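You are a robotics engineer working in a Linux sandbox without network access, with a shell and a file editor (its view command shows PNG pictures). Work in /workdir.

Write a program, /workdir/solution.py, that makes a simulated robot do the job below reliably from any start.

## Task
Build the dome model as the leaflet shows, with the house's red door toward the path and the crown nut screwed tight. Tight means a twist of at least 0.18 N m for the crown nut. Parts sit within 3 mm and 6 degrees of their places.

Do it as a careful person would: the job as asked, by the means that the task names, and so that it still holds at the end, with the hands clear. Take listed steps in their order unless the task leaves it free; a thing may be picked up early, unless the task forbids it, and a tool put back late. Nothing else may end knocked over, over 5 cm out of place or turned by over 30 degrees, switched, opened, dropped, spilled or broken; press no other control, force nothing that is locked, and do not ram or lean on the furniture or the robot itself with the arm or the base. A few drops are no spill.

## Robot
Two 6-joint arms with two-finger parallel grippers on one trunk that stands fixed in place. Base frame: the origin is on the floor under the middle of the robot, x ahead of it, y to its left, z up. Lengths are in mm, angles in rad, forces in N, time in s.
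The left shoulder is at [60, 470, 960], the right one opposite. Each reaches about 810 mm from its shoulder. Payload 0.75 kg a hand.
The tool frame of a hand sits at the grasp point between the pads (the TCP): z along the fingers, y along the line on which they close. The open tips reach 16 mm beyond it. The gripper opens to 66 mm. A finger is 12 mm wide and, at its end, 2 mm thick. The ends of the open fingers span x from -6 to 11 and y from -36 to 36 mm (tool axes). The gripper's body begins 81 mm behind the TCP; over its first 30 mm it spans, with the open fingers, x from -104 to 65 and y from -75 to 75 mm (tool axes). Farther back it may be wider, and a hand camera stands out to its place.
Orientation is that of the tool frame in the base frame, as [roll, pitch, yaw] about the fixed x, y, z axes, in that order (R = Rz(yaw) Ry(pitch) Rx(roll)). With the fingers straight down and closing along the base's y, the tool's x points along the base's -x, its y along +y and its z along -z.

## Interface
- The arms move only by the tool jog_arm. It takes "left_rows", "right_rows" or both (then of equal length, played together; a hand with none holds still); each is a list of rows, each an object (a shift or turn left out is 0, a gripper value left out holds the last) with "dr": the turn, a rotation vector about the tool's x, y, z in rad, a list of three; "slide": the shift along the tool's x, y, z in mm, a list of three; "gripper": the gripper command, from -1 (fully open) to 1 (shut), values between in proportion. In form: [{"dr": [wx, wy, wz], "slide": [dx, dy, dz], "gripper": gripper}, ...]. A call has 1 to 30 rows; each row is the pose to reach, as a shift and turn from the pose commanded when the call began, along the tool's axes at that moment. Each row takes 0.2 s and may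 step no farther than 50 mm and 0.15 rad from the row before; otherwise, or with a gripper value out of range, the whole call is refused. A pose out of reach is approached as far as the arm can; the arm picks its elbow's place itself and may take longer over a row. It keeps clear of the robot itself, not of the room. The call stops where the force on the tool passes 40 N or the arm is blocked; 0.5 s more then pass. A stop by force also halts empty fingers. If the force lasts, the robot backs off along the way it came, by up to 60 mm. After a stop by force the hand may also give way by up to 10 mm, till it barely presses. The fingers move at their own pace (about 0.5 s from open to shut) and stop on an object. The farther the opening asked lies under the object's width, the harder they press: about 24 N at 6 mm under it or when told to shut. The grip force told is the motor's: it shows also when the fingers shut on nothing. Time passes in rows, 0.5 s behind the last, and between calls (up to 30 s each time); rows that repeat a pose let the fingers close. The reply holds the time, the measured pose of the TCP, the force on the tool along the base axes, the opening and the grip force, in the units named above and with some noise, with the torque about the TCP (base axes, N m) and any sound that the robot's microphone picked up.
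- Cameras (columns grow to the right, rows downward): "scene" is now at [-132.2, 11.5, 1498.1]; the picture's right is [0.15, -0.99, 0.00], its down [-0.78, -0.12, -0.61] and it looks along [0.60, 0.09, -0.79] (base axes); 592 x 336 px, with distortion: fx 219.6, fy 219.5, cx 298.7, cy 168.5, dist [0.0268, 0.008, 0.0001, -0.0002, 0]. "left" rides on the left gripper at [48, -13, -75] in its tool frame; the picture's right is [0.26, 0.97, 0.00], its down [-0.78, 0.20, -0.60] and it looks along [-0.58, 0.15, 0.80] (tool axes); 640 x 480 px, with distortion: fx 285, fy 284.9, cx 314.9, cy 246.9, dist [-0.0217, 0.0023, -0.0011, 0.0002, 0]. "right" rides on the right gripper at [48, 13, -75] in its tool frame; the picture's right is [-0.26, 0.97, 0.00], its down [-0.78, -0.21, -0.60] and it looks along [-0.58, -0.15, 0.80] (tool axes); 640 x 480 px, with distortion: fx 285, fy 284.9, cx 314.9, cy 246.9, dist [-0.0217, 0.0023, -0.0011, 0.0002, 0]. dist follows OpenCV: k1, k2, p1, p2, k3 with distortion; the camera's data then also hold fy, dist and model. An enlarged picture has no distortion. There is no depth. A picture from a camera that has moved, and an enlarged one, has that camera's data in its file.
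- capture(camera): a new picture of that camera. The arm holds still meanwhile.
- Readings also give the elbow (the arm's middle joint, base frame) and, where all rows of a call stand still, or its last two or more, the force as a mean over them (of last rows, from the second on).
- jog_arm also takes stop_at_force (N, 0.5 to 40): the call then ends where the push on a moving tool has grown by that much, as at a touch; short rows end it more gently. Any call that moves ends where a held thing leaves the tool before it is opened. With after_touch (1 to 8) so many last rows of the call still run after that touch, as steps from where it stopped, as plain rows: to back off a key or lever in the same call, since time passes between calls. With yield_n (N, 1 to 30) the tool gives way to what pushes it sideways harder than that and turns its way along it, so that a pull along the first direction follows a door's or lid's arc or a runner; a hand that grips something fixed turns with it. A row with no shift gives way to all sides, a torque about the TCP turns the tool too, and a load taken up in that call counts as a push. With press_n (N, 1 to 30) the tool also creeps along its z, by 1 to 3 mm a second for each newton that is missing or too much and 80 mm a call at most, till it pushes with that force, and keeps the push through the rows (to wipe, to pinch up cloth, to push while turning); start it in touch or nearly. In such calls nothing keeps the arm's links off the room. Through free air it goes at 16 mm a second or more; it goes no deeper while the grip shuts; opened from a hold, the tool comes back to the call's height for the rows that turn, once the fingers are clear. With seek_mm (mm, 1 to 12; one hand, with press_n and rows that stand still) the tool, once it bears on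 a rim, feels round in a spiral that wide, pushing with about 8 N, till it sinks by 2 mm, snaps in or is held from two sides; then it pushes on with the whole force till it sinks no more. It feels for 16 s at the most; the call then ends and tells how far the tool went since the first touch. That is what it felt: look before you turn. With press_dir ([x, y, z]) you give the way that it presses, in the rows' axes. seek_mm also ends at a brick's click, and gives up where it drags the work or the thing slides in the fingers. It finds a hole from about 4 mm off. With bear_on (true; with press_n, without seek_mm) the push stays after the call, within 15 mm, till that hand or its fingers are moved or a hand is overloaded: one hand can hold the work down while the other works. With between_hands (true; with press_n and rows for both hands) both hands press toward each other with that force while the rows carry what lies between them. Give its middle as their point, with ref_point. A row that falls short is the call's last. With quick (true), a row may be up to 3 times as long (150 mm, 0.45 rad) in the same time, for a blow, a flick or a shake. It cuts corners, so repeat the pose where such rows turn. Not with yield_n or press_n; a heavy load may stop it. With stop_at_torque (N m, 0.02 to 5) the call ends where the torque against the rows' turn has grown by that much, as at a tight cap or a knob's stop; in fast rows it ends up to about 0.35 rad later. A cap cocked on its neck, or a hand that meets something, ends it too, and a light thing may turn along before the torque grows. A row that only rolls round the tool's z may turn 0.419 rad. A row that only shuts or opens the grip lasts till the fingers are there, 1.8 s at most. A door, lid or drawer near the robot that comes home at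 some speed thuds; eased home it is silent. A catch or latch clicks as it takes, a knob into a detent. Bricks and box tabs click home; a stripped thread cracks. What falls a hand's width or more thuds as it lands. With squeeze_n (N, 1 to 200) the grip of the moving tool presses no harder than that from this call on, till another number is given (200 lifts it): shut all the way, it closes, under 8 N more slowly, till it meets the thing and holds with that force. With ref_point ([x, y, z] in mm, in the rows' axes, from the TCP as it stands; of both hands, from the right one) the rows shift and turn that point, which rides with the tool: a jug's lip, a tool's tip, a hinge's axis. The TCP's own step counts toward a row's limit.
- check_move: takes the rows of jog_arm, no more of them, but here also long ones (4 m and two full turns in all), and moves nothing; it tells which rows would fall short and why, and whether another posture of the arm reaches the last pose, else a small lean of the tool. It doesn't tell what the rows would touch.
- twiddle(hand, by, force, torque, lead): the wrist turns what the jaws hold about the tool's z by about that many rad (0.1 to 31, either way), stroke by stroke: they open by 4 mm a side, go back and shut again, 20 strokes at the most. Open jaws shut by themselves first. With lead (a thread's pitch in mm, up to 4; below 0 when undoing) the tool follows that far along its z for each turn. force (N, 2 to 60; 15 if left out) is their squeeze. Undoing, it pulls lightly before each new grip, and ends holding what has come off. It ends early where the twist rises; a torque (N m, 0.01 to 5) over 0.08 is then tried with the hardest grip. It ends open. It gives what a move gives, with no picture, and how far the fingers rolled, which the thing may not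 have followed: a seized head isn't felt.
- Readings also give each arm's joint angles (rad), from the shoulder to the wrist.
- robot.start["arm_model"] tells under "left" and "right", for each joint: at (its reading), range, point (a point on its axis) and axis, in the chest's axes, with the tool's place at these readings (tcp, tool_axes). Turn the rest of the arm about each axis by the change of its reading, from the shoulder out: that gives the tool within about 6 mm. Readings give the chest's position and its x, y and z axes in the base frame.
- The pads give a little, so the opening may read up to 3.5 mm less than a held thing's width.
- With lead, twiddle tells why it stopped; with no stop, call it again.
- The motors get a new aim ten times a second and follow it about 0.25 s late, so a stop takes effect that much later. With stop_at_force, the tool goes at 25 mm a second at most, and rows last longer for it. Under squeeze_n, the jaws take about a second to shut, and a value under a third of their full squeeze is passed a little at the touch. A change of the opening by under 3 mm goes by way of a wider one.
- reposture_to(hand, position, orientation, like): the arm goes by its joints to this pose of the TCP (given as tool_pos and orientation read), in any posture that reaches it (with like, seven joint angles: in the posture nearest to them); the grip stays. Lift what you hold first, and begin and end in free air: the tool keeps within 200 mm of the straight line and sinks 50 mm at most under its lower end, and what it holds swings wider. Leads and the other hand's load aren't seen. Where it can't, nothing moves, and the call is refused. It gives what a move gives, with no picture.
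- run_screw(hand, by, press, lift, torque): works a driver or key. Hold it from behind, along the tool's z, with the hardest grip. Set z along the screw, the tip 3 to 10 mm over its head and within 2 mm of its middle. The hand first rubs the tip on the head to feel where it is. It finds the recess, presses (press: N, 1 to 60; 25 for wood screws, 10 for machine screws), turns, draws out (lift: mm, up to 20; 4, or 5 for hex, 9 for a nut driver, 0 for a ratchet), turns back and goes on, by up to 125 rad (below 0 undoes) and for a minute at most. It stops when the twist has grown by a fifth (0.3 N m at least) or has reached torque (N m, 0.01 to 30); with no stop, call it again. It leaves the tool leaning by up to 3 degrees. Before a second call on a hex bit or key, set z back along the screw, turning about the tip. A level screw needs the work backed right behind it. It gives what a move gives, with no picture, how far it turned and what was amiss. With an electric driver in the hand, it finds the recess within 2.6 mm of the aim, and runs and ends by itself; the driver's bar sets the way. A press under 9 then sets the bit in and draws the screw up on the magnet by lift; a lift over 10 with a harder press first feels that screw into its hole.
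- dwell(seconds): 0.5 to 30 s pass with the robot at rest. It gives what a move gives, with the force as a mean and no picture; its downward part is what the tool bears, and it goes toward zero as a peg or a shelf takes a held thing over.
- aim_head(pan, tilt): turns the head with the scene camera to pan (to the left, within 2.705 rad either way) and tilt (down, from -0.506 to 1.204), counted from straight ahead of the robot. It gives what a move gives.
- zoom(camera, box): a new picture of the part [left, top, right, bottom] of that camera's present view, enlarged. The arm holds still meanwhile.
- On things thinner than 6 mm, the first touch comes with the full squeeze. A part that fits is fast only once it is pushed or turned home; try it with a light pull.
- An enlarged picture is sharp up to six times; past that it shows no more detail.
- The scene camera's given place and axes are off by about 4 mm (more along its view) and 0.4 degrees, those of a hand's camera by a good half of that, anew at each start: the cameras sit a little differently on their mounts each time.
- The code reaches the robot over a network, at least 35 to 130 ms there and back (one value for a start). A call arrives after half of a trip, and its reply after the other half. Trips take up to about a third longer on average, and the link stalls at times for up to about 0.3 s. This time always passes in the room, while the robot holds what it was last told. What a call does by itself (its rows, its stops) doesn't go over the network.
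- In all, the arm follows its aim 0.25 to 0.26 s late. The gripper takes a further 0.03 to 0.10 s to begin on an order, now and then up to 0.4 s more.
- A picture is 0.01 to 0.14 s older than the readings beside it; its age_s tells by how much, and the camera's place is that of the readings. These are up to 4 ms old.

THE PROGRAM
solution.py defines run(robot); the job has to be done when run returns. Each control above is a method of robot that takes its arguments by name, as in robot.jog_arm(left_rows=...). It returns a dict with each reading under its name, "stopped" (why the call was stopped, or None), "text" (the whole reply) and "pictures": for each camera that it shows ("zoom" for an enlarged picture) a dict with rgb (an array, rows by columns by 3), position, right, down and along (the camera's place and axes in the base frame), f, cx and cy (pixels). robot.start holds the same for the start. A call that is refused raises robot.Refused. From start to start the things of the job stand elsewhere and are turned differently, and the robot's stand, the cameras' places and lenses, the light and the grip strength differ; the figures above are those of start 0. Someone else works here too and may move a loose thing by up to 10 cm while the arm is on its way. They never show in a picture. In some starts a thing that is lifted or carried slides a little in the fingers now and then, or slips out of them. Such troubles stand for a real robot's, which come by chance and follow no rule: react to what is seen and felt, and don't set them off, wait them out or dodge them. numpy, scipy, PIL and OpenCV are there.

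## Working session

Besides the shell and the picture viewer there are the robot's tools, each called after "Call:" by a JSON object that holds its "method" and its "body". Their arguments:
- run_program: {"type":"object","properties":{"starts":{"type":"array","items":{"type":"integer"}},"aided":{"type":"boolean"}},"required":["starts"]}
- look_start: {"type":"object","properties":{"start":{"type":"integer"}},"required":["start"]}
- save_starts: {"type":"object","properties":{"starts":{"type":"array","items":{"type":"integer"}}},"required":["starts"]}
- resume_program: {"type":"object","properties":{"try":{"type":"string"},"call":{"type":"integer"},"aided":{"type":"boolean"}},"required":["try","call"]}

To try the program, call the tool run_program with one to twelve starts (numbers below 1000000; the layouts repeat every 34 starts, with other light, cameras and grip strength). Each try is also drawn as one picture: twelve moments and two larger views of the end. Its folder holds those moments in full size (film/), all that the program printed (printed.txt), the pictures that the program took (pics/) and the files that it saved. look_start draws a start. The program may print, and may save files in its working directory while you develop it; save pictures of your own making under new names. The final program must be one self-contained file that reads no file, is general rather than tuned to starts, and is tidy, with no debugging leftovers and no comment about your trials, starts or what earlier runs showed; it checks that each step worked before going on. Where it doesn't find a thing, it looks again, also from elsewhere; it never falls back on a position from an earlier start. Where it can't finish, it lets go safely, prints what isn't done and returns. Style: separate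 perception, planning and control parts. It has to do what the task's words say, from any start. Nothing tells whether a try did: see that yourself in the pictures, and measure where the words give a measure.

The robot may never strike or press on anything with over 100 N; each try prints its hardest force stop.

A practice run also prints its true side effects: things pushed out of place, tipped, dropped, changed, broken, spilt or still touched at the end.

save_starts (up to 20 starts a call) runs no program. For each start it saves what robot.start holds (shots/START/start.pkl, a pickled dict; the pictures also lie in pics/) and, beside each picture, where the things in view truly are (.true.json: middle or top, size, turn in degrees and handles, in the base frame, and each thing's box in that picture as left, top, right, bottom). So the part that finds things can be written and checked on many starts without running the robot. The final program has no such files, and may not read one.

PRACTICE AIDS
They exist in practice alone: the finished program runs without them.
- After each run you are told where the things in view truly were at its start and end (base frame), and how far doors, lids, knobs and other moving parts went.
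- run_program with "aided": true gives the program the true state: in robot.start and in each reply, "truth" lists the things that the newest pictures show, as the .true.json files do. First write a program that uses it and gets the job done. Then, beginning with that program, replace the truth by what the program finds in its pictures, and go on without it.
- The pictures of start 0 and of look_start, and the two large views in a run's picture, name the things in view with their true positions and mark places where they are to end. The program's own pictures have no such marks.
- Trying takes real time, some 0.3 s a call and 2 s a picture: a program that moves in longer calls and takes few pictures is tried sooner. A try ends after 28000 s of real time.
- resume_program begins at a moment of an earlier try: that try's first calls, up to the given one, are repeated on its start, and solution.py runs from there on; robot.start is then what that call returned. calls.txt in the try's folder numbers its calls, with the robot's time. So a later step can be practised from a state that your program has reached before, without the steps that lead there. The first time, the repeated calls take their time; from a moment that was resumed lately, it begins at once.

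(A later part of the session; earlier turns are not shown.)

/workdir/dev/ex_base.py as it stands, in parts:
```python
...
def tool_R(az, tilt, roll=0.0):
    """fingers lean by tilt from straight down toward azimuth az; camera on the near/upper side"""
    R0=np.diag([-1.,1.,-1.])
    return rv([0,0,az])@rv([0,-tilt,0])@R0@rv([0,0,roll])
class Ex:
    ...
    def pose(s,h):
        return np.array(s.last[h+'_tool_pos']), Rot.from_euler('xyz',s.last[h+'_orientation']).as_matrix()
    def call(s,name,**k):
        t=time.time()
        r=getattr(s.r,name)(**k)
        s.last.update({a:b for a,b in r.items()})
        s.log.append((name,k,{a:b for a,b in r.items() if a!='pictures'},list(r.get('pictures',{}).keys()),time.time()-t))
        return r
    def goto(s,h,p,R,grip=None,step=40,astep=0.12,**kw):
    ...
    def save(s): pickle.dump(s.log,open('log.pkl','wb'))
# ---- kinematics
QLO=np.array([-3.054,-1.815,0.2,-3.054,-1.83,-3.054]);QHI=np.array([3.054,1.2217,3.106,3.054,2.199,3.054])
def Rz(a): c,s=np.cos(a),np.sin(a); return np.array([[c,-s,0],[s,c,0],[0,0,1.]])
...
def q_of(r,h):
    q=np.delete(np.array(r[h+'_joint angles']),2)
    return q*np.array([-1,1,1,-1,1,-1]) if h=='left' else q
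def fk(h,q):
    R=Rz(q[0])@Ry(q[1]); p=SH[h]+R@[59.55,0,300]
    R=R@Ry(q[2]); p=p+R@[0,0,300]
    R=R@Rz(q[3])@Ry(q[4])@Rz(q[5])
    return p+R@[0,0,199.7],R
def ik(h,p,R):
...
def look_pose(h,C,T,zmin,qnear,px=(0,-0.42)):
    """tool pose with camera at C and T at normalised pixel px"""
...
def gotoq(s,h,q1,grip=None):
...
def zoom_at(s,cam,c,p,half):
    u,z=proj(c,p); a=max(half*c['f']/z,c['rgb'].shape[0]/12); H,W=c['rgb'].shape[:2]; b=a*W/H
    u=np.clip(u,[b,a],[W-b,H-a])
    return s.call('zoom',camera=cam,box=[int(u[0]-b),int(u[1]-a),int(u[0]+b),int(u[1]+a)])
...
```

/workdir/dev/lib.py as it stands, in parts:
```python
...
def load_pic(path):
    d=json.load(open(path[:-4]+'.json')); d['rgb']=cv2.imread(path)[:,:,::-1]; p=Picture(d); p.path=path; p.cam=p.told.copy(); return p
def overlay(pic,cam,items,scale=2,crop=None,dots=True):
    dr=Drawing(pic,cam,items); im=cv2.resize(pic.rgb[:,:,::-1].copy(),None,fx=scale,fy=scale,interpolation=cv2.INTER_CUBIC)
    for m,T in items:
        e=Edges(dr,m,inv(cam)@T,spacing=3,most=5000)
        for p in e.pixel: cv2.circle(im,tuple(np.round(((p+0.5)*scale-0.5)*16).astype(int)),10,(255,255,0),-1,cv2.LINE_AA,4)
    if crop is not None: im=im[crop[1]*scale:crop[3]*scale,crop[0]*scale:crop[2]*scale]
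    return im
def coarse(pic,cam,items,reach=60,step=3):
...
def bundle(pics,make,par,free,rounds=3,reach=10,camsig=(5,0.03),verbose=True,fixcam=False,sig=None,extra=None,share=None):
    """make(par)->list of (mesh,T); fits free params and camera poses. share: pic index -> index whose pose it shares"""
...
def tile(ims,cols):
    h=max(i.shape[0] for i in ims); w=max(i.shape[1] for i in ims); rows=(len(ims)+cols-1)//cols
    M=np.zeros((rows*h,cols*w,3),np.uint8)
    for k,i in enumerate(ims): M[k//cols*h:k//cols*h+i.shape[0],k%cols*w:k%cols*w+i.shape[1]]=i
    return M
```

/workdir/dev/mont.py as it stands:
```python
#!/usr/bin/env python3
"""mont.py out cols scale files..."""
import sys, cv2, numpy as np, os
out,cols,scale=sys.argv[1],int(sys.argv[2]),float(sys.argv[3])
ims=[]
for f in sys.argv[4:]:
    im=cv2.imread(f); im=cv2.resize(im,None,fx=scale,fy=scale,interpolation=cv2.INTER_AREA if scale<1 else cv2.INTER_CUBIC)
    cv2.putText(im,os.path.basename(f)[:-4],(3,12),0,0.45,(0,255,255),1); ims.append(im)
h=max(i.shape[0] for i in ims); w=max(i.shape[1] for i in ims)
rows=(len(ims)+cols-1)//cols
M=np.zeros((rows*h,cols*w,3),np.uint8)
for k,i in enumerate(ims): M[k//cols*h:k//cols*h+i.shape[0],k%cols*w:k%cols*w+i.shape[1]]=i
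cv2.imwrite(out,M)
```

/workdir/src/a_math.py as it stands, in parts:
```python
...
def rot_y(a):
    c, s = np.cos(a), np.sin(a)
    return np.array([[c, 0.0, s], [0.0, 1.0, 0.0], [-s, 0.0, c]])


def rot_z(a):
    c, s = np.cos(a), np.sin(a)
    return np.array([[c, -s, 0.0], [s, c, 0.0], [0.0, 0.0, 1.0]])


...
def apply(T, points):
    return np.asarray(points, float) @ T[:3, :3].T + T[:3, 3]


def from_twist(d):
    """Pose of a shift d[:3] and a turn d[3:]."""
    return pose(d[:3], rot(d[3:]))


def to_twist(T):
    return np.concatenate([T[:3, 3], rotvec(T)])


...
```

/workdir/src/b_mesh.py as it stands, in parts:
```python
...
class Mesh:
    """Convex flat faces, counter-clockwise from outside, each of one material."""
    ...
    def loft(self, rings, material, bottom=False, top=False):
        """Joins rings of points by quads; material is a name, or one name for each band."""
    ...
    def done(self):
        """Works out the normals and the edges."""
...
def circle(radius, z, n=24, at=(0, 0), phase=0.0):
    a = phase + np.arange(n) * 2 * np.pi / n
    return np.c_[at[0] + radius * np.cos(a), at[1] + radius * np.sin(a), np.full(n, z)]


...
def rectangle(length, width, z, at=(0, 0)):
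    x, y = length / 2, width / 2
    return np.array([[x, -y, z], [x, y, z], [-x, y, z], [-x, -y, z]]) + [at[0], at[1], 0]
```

View /tmp/m.png

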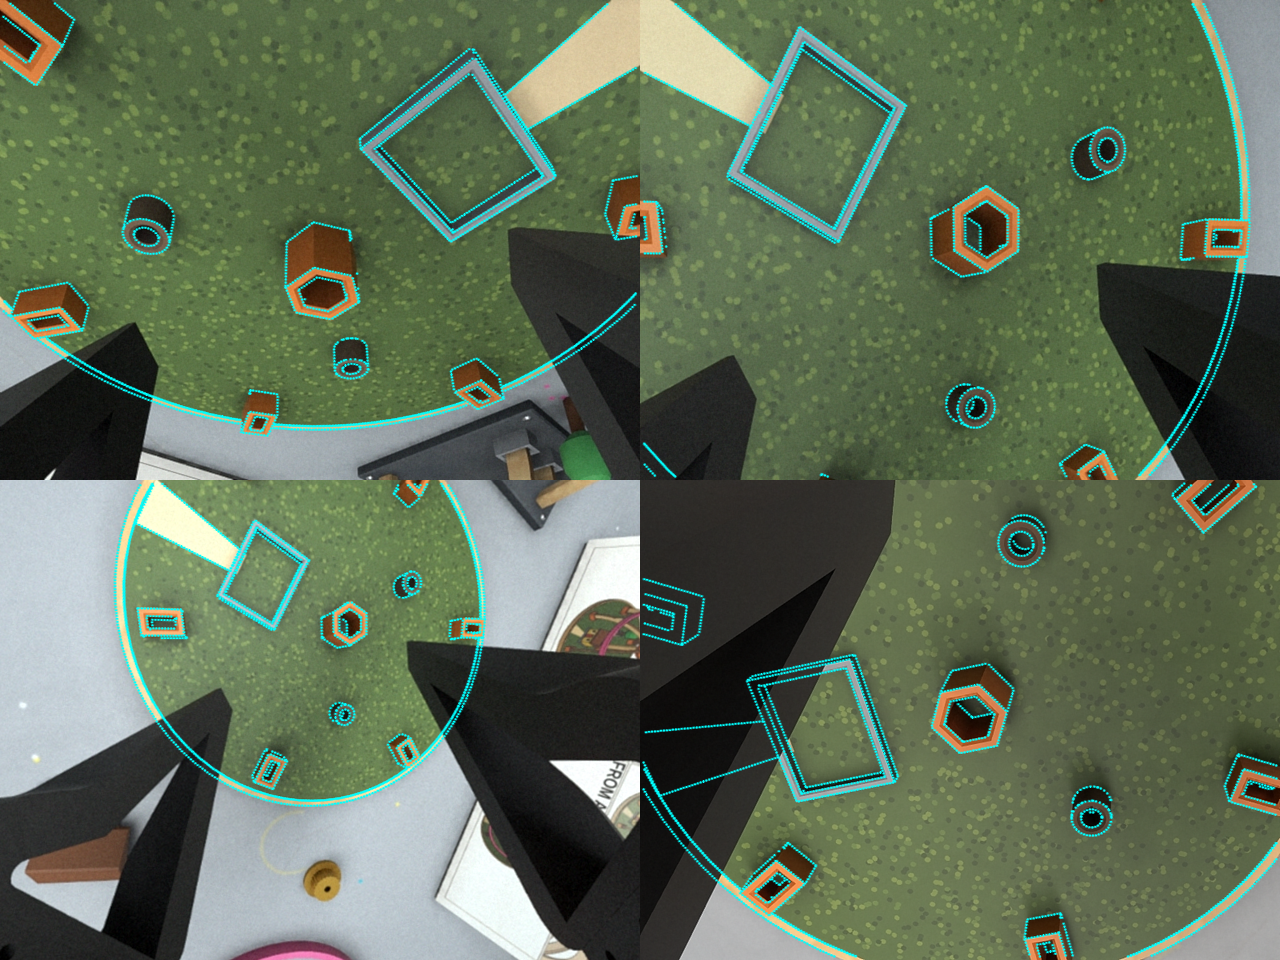

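```bash
cd /workdir/dev; cat > errmodel.py <<'E'
from lib import *
from scipy.optimize import least_squares
import ex_base as X
par,L=pickle.load(open('base_fit.pkl','rb'))
log=pickle.load(open('/workdir/runs/006_start8/log.pkl','rb'))
data={'left':[],'right':[]}; last=None; prev=None; k=0
caps=[l for l in L if 'zoom' not in l[0]]; zs=[l for l in L if 'zoom' in l[0]][1:]
for l in log:
    if l[0]=='jog_arm': prev=last; last=l[2]
    if l[0]=='capture':
        h=l[1]['camera']; q=X.q_of(last,h); T=pose(last[h+'_tool_pos'],Rotation.from_euler('xyz',last[h+'_orientation']).as_matrix())
        data[h].append((q,T,caps[k][1],caps[k][2],np.sign(q-X.q_of(prev,h)))); k+=1
def chain(h,q):
    SH=X.SH[h]; R=rot_z(q[0]); ax=[UP]; pt=[SH]
    ax.append(R[:,1]); pt.append(SH); R=R@rot_y(q[1]); p=SH+R@[59.55,0,300]
    ax.append(R[:,1]); pt.append(p); R=R@rot_y(q[2]); p=p+R@[0,0,300]
    ax.append(R[:,2]); pt.append(p); R=R@rot_z(q[3]); ax.append(R[:,1]); pt.append(p); R=R@rot_y(q[4]); ax.append(R[:,2]); pt.append(p); R=R@rot_z(q[5])
    return np.array(ax),np.array(pt),pose(p+R@[0,0,199.7],R)
def grav(h,q):
    ax,pt,T=chain(h,q)
    ms=[(0.8,pt[1]*.35+pt[2]*.65,1),(0.7,(pt[2]+pt[3])/2,2),(0.75,apply(T,[-15,0,-105]),5)]
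    return np.array([sum(ax[j]@np.cross(c-pt[j],[0,0,-9.81e-3*m]) for m,c,top in ms if j<=top) for j in range(6)])
if __name__=='__main__':
  for h in data:
    D=data[h]
    print(h,'fk err',np.abs([to_twist(inv(chain(h,d[0])[2])@d[1]) for d in D]).max(0))
    print('mount',np.mean([to_twist(inv(d[1])@d[3]) for d in D],0),np.std([to_twist(inv(d[1])@d[3]) for d in D],0))
    for name,use in dict(off=(0,0,0),sag=(1,0,0),play=(0,1,0),both=(1,1,0),all=(1,1,1)).items():
        def res(x,prior=True):
            out=[]
            for q,T,cam,told,sg in D:
                g=grav(h,q)
                dq=x[:6]+use[0]*x[12:18]*g+use[1]*x[18:24]*np.tanh(g/0.03)+use[2]*x[24:30]*sg
                H=chain(h,q+dq)[2]@inv(chain(h,q)[2])@told@from_twist(x[6:12])
                out.append(to_twist(inv(H)@cam)*np.r_[1,1,1,[1/DEG]*3])
            out=np.array(out)
            return np.r_[(out/np.r_[[.4]*3,[.1]*3]).ravel(),x[:6]/0.04,x[6:9]/2.5,x[9:12]/0.005,x[12:18]/0.03,x[18:]/0.01] if prior else out
        x=least_squares(res,np.zeros(30)).x
        print(name,'rms',np.sqrt((res(x,0)**2).mean(0)),'\n   off',x[:6]/DEG,'mount',x[6:9],x[9:12]/DEG,'\n   sag',x[12:18]/DEG,'play',x[18:24]/DEG,'dir',x[24:]/DEG)
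E
python3 errmodel.py
```

```text
left fk err [0.501 0.589 0.659 0.002 0.001 0.003]
mount [ 47.575 -12.055 -75.45   -0.543  -0.418   1.264] [0.356 0.234 0.148 0.001 0.    0.001]
off rms [1.288 1.411 0.907 0.186 0.098 0.12 ] 
   off [ 0.191 -0.675  1.017 -1.615 -1.536  0.508] mount [-5.394  2.175 -1.193] [-0.007  0.131  0.092] 
   sag [0. 0. 0. 0. 0. 0.] play [0. 0. 0. 0. 0. 0.] dir [0. 0. 0. 0. 0. 0.]
sag rms [1.206 1.254 0.483 0.186 0.174 0.112] 
   off [ 0.162 -1.29   0.382 -1.417 -1.646  0.48 ] mount [-5.257  1.938 -0.777] [-0.098  0.053  0.034] 
   sag [-0.     0.075  0.246  0.579 -0.539  1.116] play [0. 0. 0. 0. 0. 0.] dir [0. 0. 0. 0. 0. 0.]
play rms [1.315 1.327 0.873 0.198 0.108 0.084] 
   off [ 0.177 -0.627  1.018 -1.613 -1.647  0.507] mount [-5.405  2.111 -1.594] [0.007 0.119 0.082] 
   sag [ 0.  0.  0.  0. -0. -0.] play [-0.    -0.039  0.064  0.008 -0.116  0.151] dir [0. 0. 0. 0. 0. 0.]
both rms [1.227 1.226 0.513 0.19  0.159 0.108] 
   off [ 0.164 -1.185  0.022 -1.485 -1.748  0.476] mount [-5.35   1.964 -0.923] [-0.084  0.009  0.002] 
   sag [-0.     0.07   0.368  0.767 -0.04   0.323] play [-0.    -0.074  0.001 -0.113 -0.104  0.049] dir [0. 0. 0. 0. 0. 0.]
all rms [1.155 1.249 0.419 0.194 0.162 0.114] 
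   off [ 0.141 -1.292  0.323 -1.491 -1.742  0.475] mount [-5.013  1.604 -0.525] [-0.076 -0.017 -0.022] 
   sag [ 0.     0.071  0.294  0.859 -0.006 -0.296] play [-0.    -0.081  0.02  -0.126 -0.108  0.076] dir [ 0.044 -0.002 -0.026  0.021 -0.017  0.002]
right fk err [0.546 0.594 0.953 0.002 0.002 0.002]
mount [ 47.697  12.55  -75.476  -0.449  -0.582   1.759] [0.243 0.181 0.158 0.001 0.001 0.001]
off rms [0.517 0.863 0.588 0.142 0.196 0.131] 
   off [ 0.469  0.23   0.276 -1.338 -0.858 -1.451] mount [ 0.218 -0.731 -1.351] [-0.247 -0.072 -0.122] 
   sag [0. 0. 0. 0. 0. 0.] play [0. 0. 0. 0. 0. 0.] dir [0. 0. 0. 0. 0. 0.]
sag rms [0.449 0.445 0.705 0.147 0.184 0.068] 
   off [ 0.483  1.032  1.306 -1.38  -0.732 -1.44 ] mount [ 0.232 -0.206 -2.144] [-0.217 -0.077 -0.114] 
   sag [ 0.    -0.076 -0.352 -0.414 -0.747  1.289] play [0. 0. 0. 0. 0. 0.] dir [0. 0. 0. 0. 0. 0.]
play rms [0.447 0.876 0.616 0.118 0.176 0.087] 
   off [ 0.479  0.299  0.204 -1.363  0.695 -1.467] mount [ 0.215 -0.424 -1.817] [-0.25  -0.071 -0.119] 
   sag [ 0.  0. -0.  0. -0.  0.] play [ 0.     0.019  0.013 -0.073 -1.594  0.087] dir [0. 0. 0. 0. 0. 0.]
both rms [0.42  0.465 0.699 0.144 0.169 0.069] 
   off [ 0.487  0.972  0.952 -1.376  0.243 -1.451] mount [ 0.259 -0.12  -2.185] [-0.24  -0.067 -0.105] 
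   sag [ 0.    -0.075 -0.266 -0.143 -0.499  0.423] play [-0.     0.061  0.059 -0.053 -1.036  0.059] dir [0. 0. 0. 0. 0. 0.]
all rms [0.387 0.461 0.639 0.135 0.147 0.06 ] 
   off [ 0.49   0.979  1.677 -1.406  0.284 -1.432] mount [ 0.2   -0.175 -2.055] [-0.239 -0.089 -0.115] 
   sag [ 0.    -0.08  -0.483 -0.073 -0.485  0.28 ] play [ 0.     0.061  0.105 -0.213 -1.106  0.026] dir [ 0.002 -0.033 -0.096 -0.141 -0.024 -0.054]
```

```bash
cd /workdir
sed -i 's/QLO=np.array(\[-3.054,-1.815,0.2,/QLO=np.array([-3.0,-1.815,0.55,/; s/QHI=np.array(\[3.054,1.2217,3.106,3.054,2.199,3.054\])/QHI=np.array([3.0,1.18,3.0,3.0,2.1,2.9])/' dev/ex_base.py
cat dev/ex_base.py > solution.py; cat >> solution.py <<'E'
def run(robot):
    e=Ex(robot)
    sc=robot.start['pictures']['scene']
    rng=np.random.default_rng(1)
    e.goto('right',[300,-450,1080],tool_R(0,0))
    def views(h,B,half,n,zmin,el0=0.35,d=(170,260),azs=None):
        k=0; tries=0; az0=rng.uniform(0,6.28)
        while k<n and tries<300:
            tries+=1
            az=az0+tries*2.4; el=rng.uniform(el0,el0+0.4) if k%3 else rng.uniform(0.9,1.5); dd=rng.uniform(*d)
            C=B+dd*np.array([np.cos(az)*np.cos(el),np.sin(az)*np.cos(el),np.sin(el)])
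            if C[0]>600: continue
            q0=ik(h,*e.cmd[h])
            q=look_pose(h,C,B,zmin,q0,px=(0,-0.3))
            if q is None: continue
            ok=True
            for t in np.linspace(0,1,12):
                p,R=fk(h,q0+(q-q0)*t)
                pts=np.array([p+R@x for x in ([0,35,16],[0,-35,16],[-104,20,-110],[-104,-20,-110],[65,0,-80],[0,75,-90],[0,-75,-90],[0,0,-200])])
                if pts[:,2].min()<zmin or pts[:,0].min()<200 and t>0: ok=False
            if not ok: continue
            r=e.gotoq(h,q); k+=1
            e.call('dwell',seconds=0.5)
            if 'reach' in r['text'] or r['stopped']: print('!!',r['text'][-300:])
            c=e.call('capture',camera=h)['pictures'][h]
            e.zoom_at(h,c,B,half)
        print(h,B,k)
    views('right',np.array([359,-291,756.]),45,6,800,0.3)
    views('right',np.array([333,-127,753.]),45,6,800,0.25)
    views('right',np.array([525,-104,748.]),40,5,810,0.3)
    views('right',np.array([555,-284,748.]),110,3,810,0.5,(220,280))
    e.gotoq('right',ik('right',np.array([300,-450,1080.]),tool_R(0,0)))
    views('left',np.array([353,566,870.]),50,6,915,0.35)
    views('left',np.array([353,566,790.]),75,3,915,0.5,(220,300))
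    views('left',np.array([403,308,770.]),50,4,915,0.6,(220,300))
    views('left',np.array([495,420,818.]),110,8,915,0.45,(240,330))
    e.gotoq('left',ik('left',np.array([300,700,1080.]),tool_R(0,0)))
    for P,hf in (([495,420,818.],110),([353,566,816.],110),([340,330,780.],110)): e.zoom_at('scene',sc,P,hf)
    e.save()
E
```

```text
(no output)
```

Call:
{"method": "run_program", "body": {"starts": [8]}}

```text
start 8: the program ran to its end; ended at 207 s after 178 calls; force stops 0; side effects: none; picture: runs/007_start8/film.png
truly, at the start (base frame, mm): plywood rib middle [495.0, 500.0, 818.0], turned 180.0 degrees; plywood rib middle [495.0, 463.0, 818.0], turned 180.0 degrees; plywood rib middle [495.0, 426.0, 818.0], turned 180.0 degrees; plywood rib middle [495.0, 389.0, 818.0], turned 180.0 degrees; plywood rib middle [495.0, 352.0, 818.0], turned 180.0 degrees; plywood rib middle [495.0, 315.0, 818.0], turned 180.0 degrees; model tree middle [403.0, 308.0, 770.0], turned -65.0 degrees; model tree middle [311.0, 322.0, 779.0], turned -115.0 degrees; dome mast middle [353.0, 566.0, 816.0], turned 150.0 degrees; model house middle [359.0, -291.0, 756.0], turned 33.0 degrees; house roof middle [333.0, -127.0, 753.0], turned 17.0 degrees; pink hoop middle [555.0, -284.0, 746.0], turned 77.0 degrees; crown nut middle [525.0, -104.0, 748.0], turned 13.0 degrees; round turf base middle [420.0, 100.0, 761.0], turned -90.0 degrees; leaflet middle [744.0, 128.0, 873.0], turned -83.0 degrees
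truly, at the end (base frame, mm): plywood rib middle [495.0, 500.0, 818.0], turned 180.0 degrees; plywood rib middle [495.0, 463.0, 818.0], turned 180.0 degrees; plywood rib middle [495.0, 426.0, 818.0], turned 180.0 degrees; plywood rib middle [495.0, 389.0, 818.0], turned 180.0 degrees; plywood rib middle [495.0, 352.0, 818.0], turned 180.0 degrees; plywood rib middle [495.0, 315.0, 818.0], turned 180.0 degrees; model tree middle [403.0, 308.0, 770.0], turned -65.0 degrees; model tree middle [311.0, 322.0, 779.0], turned -115.0 degrees; dome mast middle [353.0, 566.0, 816.0], turned 150.0 degrees; model house middle [359.0, -291.0, 756.0], turned 33.0 degrees; house roof middle [333.0, -127.0, 753.0], turned 17.0 degrees; pink hoop middle [555.0, -284.0, 746.0], turned 77.0 degrees; crown nut middle [525.0, -104.0, 748.0], turned 13.0 degrees
right [ 359. -291.  756.] 6
right [ 333. -127.  753.] 6
right [ 525. -104.  748.] 5
right [ 555. -284.  748.] 3
left [353. 566. 870.] 6
left [353. 566. 790.] 3
left [403. 308. 770.] 4
left [495. 420. 818.] 8
```

```bash
cd /workdir; P=runs/007_start8/pics; dev/mont.py /tmp/m.png 5 0.5 $(ls $P/*zoom.png | head -20);  dev/mont.py /tmp/m2.png 5 0.5 $(ls $P/*zoom.png | tail -24)
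```

```text
(no output)
```

View /tmp/m.png

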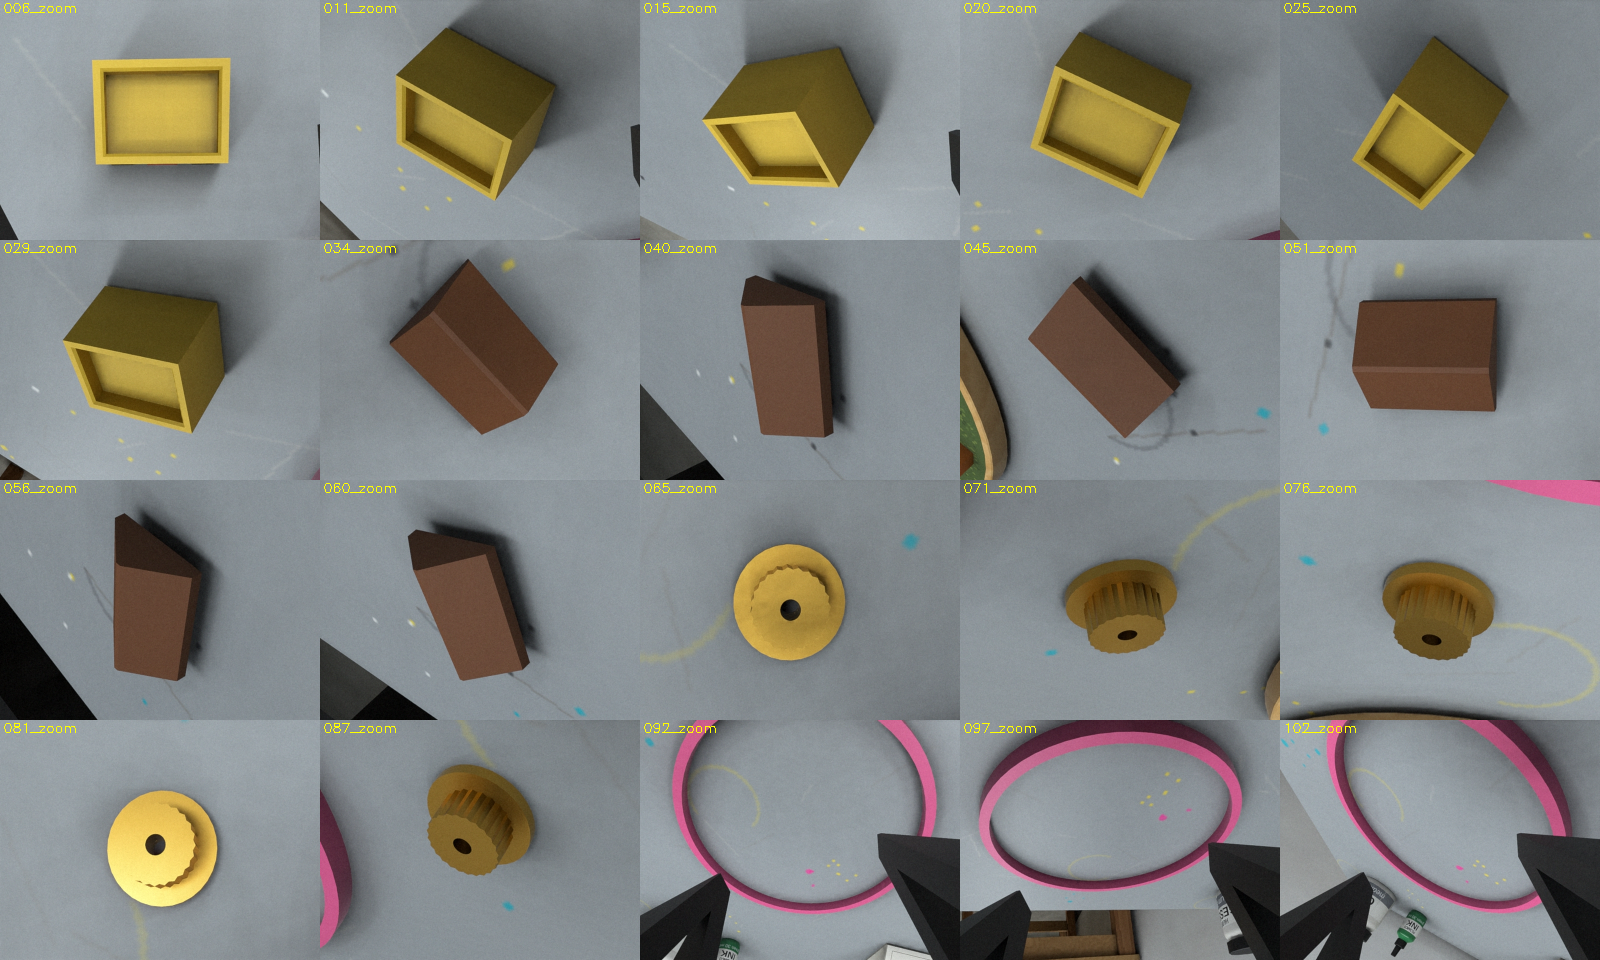

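View /tmp/m2.png

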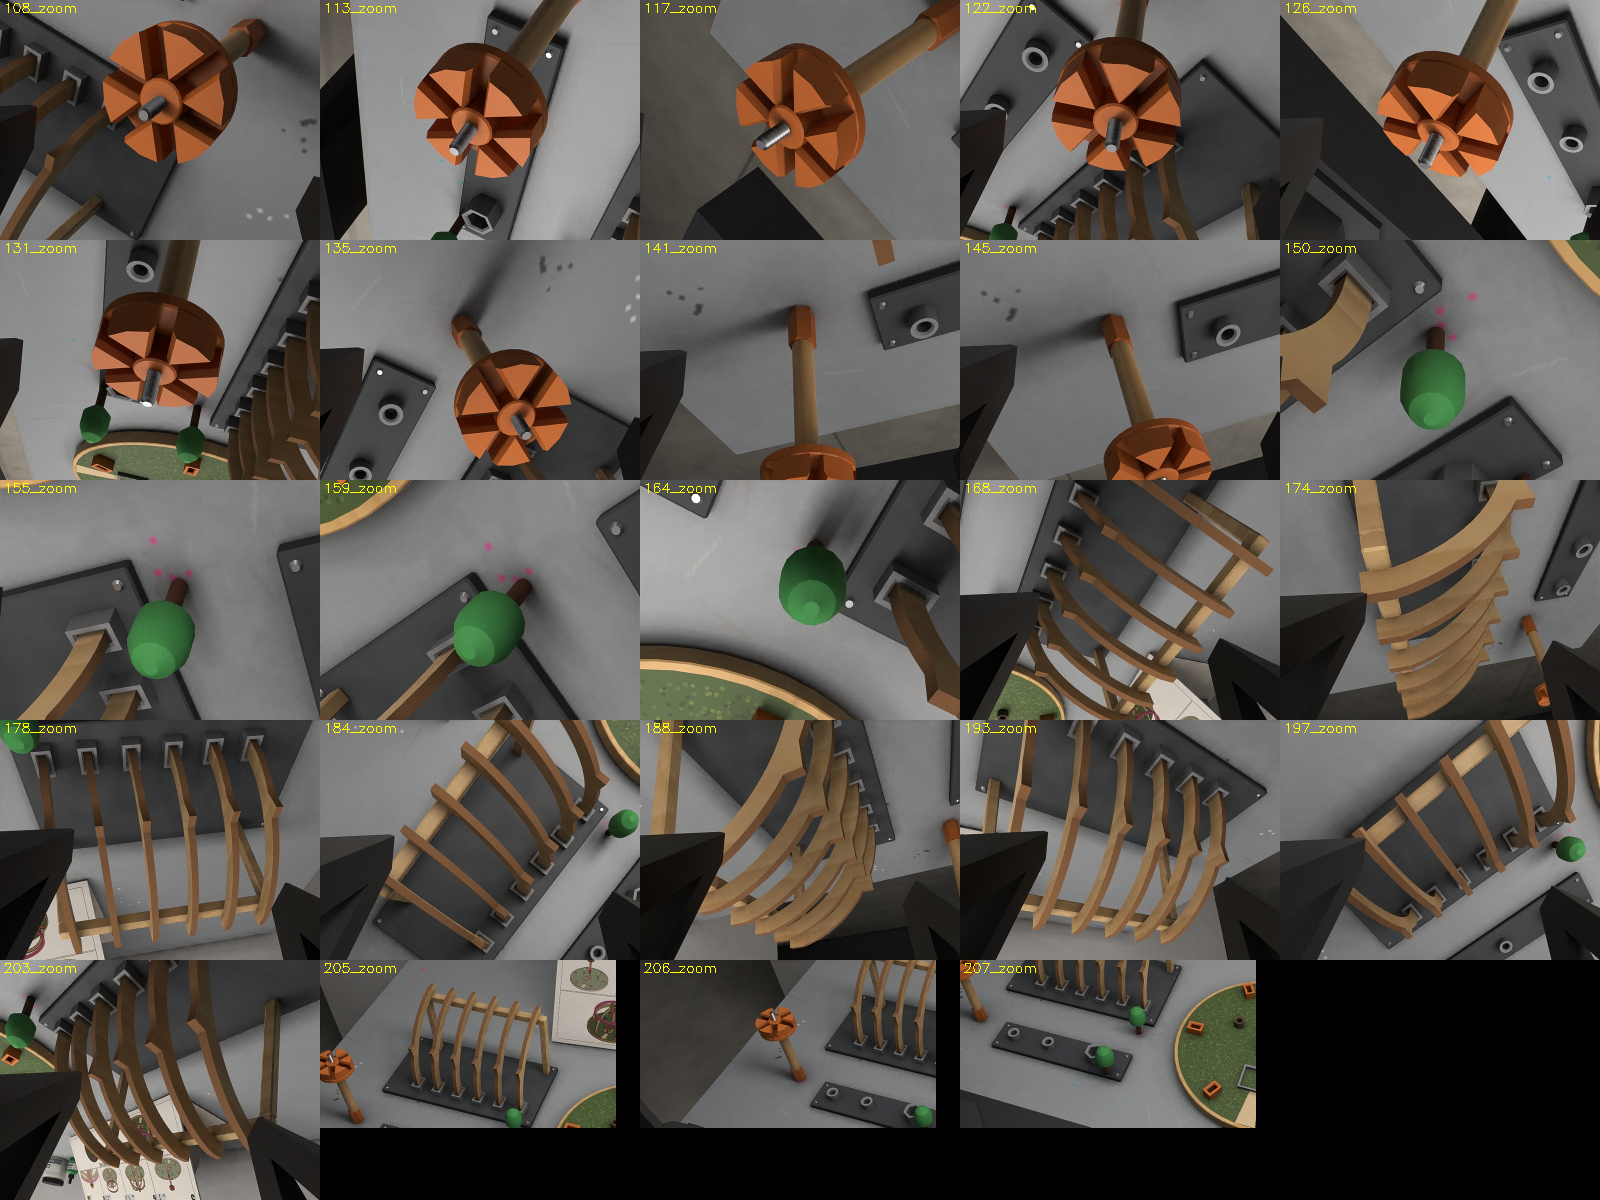

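```bash
cd /workdir/dev; cat > fit_parts.py <<'E'
from lib import *
import ex_base as X
from errmodel import chain
CAL={'left':(np.array([0.191,-0.675,1.017,-1.615,-1.536,0.508])*DEG,np.r_[-5.394,2.175,-1.193,np.array([-0.007,0.131,0.092])*DEG]),
     'right':(np.array([0.469,0.23,0.276,-1.338,-0.858,-1.451])*DEG,np.r_[0.218,-0.731,-1.351,np.array([-0.247,-0.072,-0.122])*DEG])}
def session(run,kind='zoom'):
    log=pickle.load(open(f'/workdir/runs/{run}/log.pkl','rb')); out={}; last=None
    fs=sorted(glob.glob(f'/workdir/runs/{run}/pics/*.png'))[3:]; k=0
    for l in log:
        if 'left_width' in l[2]: last=l[2]
        if l[0] in('zoom','capture'):
            f=fs[k]; k+=1
            if kind and l[0]!=kind: continue
            p=load_pic(f); h=l[1]['camera']; p.hand=h; p.last=last
            if h=='scene': p.cam=p.told@from_twist(np.r_[-1.071,2.356,-5.485,np.array([0.216,0.109,-0.019])*DEG])
            else:
                q=X.q_of(last,h); p.cam=chain(h,q+CAL[h][0])[2]@inv(chain(h,q)[2])@p.told@from_twist(CAL[h][1])
            out[int(os.path.basename(f)[:3])]=p
    return out
def place(p,k=''): return pose((p['x'+k],p['y'+k],740),rot_z(p.get('a'+k,0)*DEG))
def house(p):
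    return Mesh().loft([rectangle(46,34,0),rectangle(46,34,32),rectangle(p['l'],p['w'],32),rectangle(p['l'],p['w'],p['d'])],'yellow',bottom=True,top=True).done()
def roof(p):
    sec=lambda x:[[x,-20,p['z0']],[x,20,p['z0']],[x,20,p['z1']],[x,p['r'],26],[x,-p['r'],26],[x,-20,p['z1']]]
    return Mesh().loft([sec(-25),sec(25)],'tile',True,True).loft([rectangle(39,27,0),rectangle(39,27,p['z0'])],'tile',True).done()
def nut(p):
    return Mesh().loft([circle(r,z,36) for r,z in((19,0),(19,p['z0']),(p['r'],p['z0']),(p['r'],16),(p['h'],16),(p['h'],0))],['brass']*4+['hole']).done()
def hoop(p):
    return Mesh().loft([circle(r,z,72) for r,z in((p['ri'],0),(112,0),(112,12),(p['ri'],12),(p['ri'],0))],'pink').done()
def tree(p):
    return Mesh().loft([circle(r,z,20) for r,z in((p['r0'],0),(p['r0'],p['z0']),(p['r1'],p['z0']),(13,p['z2']),(p['r3'],p['z3']),(p['r4'],p['z4']),(p['r5'],61))],['bark']+['leaf']*5,True,True).done()
def run(S,ids,make,par,free,name,scale=1,reach=14,cs=40,sig=None,pre=True):
    pics=[S[i] for i in ids]
    if pre:
      for p in pics: p.cam=coarse(p,p.cam,make(par),cs)
    par=bundle(pics,make,par,free,rounds=4,reach=reach,camsig=(1.5,0.006),sig=sig)
    cv2.imwrite(f'/tmp/{name}.png',tile([overlay(p,p.cam,make(par),scale) for p in pics[:6]],3)); return par
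if __name__=='__main__':
    S=session('007_start8')
    run(S,[6,11,15,20,25,29],lambda p:[(house(p),place(p))],dict(x=359,y=-291,a=33,l=40,w=28,d=25),['x','y','a','l','w','d'],'house')
    run(S,[34,40,45,51,56,60],lambda p:[(roof(p),place(p))],dict(x=333,y=-127,a=17,z0=6,z1=9,r=1.5),['x','y','a','z0','z1','r'],'roof')
    run(S,[65,71,76,81,87],lambda p:[(nut(p),place(p))],dict(x=525,y=-104,z0=3,r=13,h=3.2),['x','y','z0','r','h'],'nut')
    run(S,[92,97,102],lambda p:[(hoop(p),place(p))],dict(x=555,y=-284,ri=104),['x','y','ri'],'hoop')
    run(S,[150,155,159,164],lambda p:[(tree(p),place(p))],dict(x=403,y=308,r0=4,z0=28,r1=9,z2=34,r3=12.5,z3=46,r4=9,z4=56,r5=3),['x','y','r0','z0','r1','z2','r3','z3','r4','z4','r5'],'tree')
    ims=[cv2.imread(f'/tmp/{n}.png') for n in('roof','nut','tree')]
    cv2.imwrite('/tmp/m.png',np.vstack([np.hstack([i[40:440,k*640+130:k*640+510] for k in range(3)]+[i[520:920,130:510]]) for i in ims]))
E
python3 fit_parts.py | grep -v "round [012]"
```

```text
round 3 n 2934 w 0.53 rms 0.358
x=359.44(0.68), y=-290.39(0.63), a=33.01(0.14), l=38.67(0.04), w=26.58(0.04), d=23.74(0.04)
round 3 n 2533 w 0.579 rms 0.186
x=333.23(0.65), y=-127.49(0.66), a=17.54(0.13), z0=6.46(0.05), z1=10.92(0.03), r=1.02(0.02)
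round 3 n 1870 w 0.432 rms 0.481
x=525.31(0.75), y=-103.40(0.72), z0=4.06(0.03), r=12.88(0.02), h=3.30(0.02)
round 3 n 2466 w 0.701 rms 0.176
x=554.89(0.90), y=-282.35(0.92), ri=104.70(0.02)
round 3 n 581 w 0.573 rms 0.342
x=402.51(0.88), y=306.55(0.89), r0=4.05(0.04), z0=28.00(5.00), r1=9.00(5.00), z2=32.46(0.11), r3=13.12(0.05), z3=46.58(0.20), r4=9.38(0.18), z4=55.28(0.32), r5=3.00(0.04)
```

View /tmp/m.png

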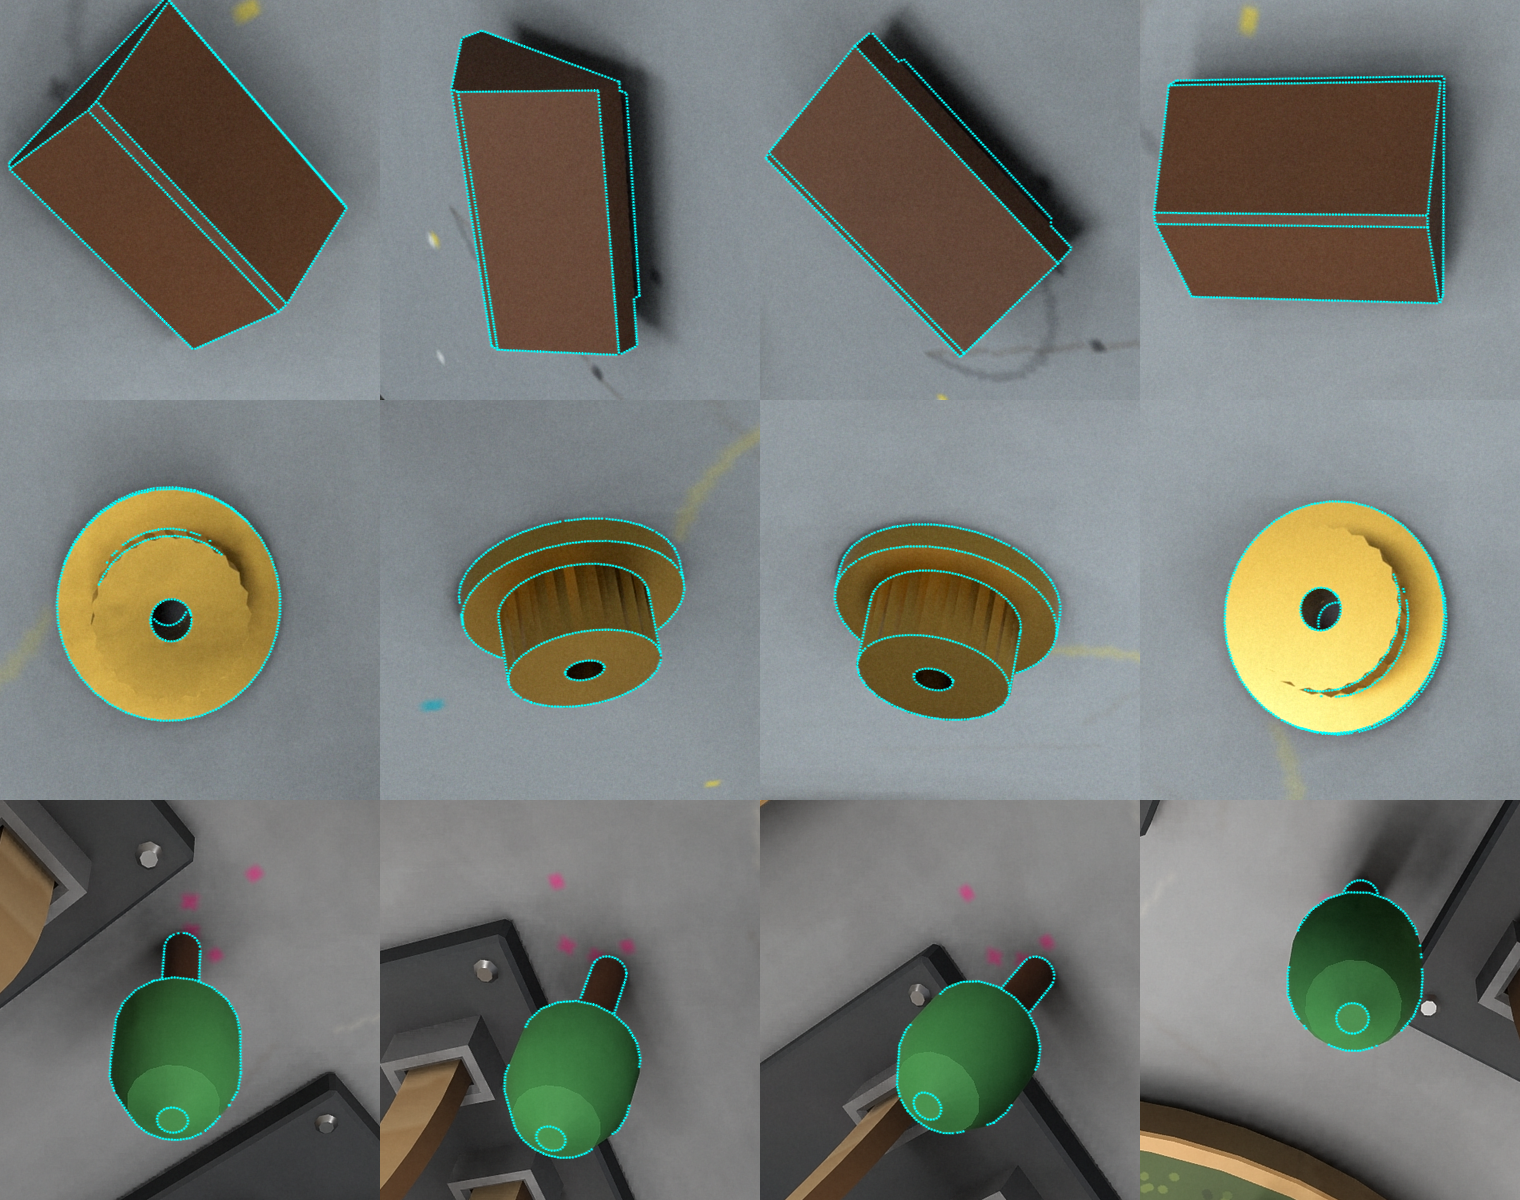

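```bash
cd /workdir
P=runs/007_start8/pics; dev/mont.py /tmp/m.png 2 1.1 $P/117_zoom.png $P/131_zoom.png $P/141_zoom.png $P/188_zoom.png
```

```text
(no output)
```

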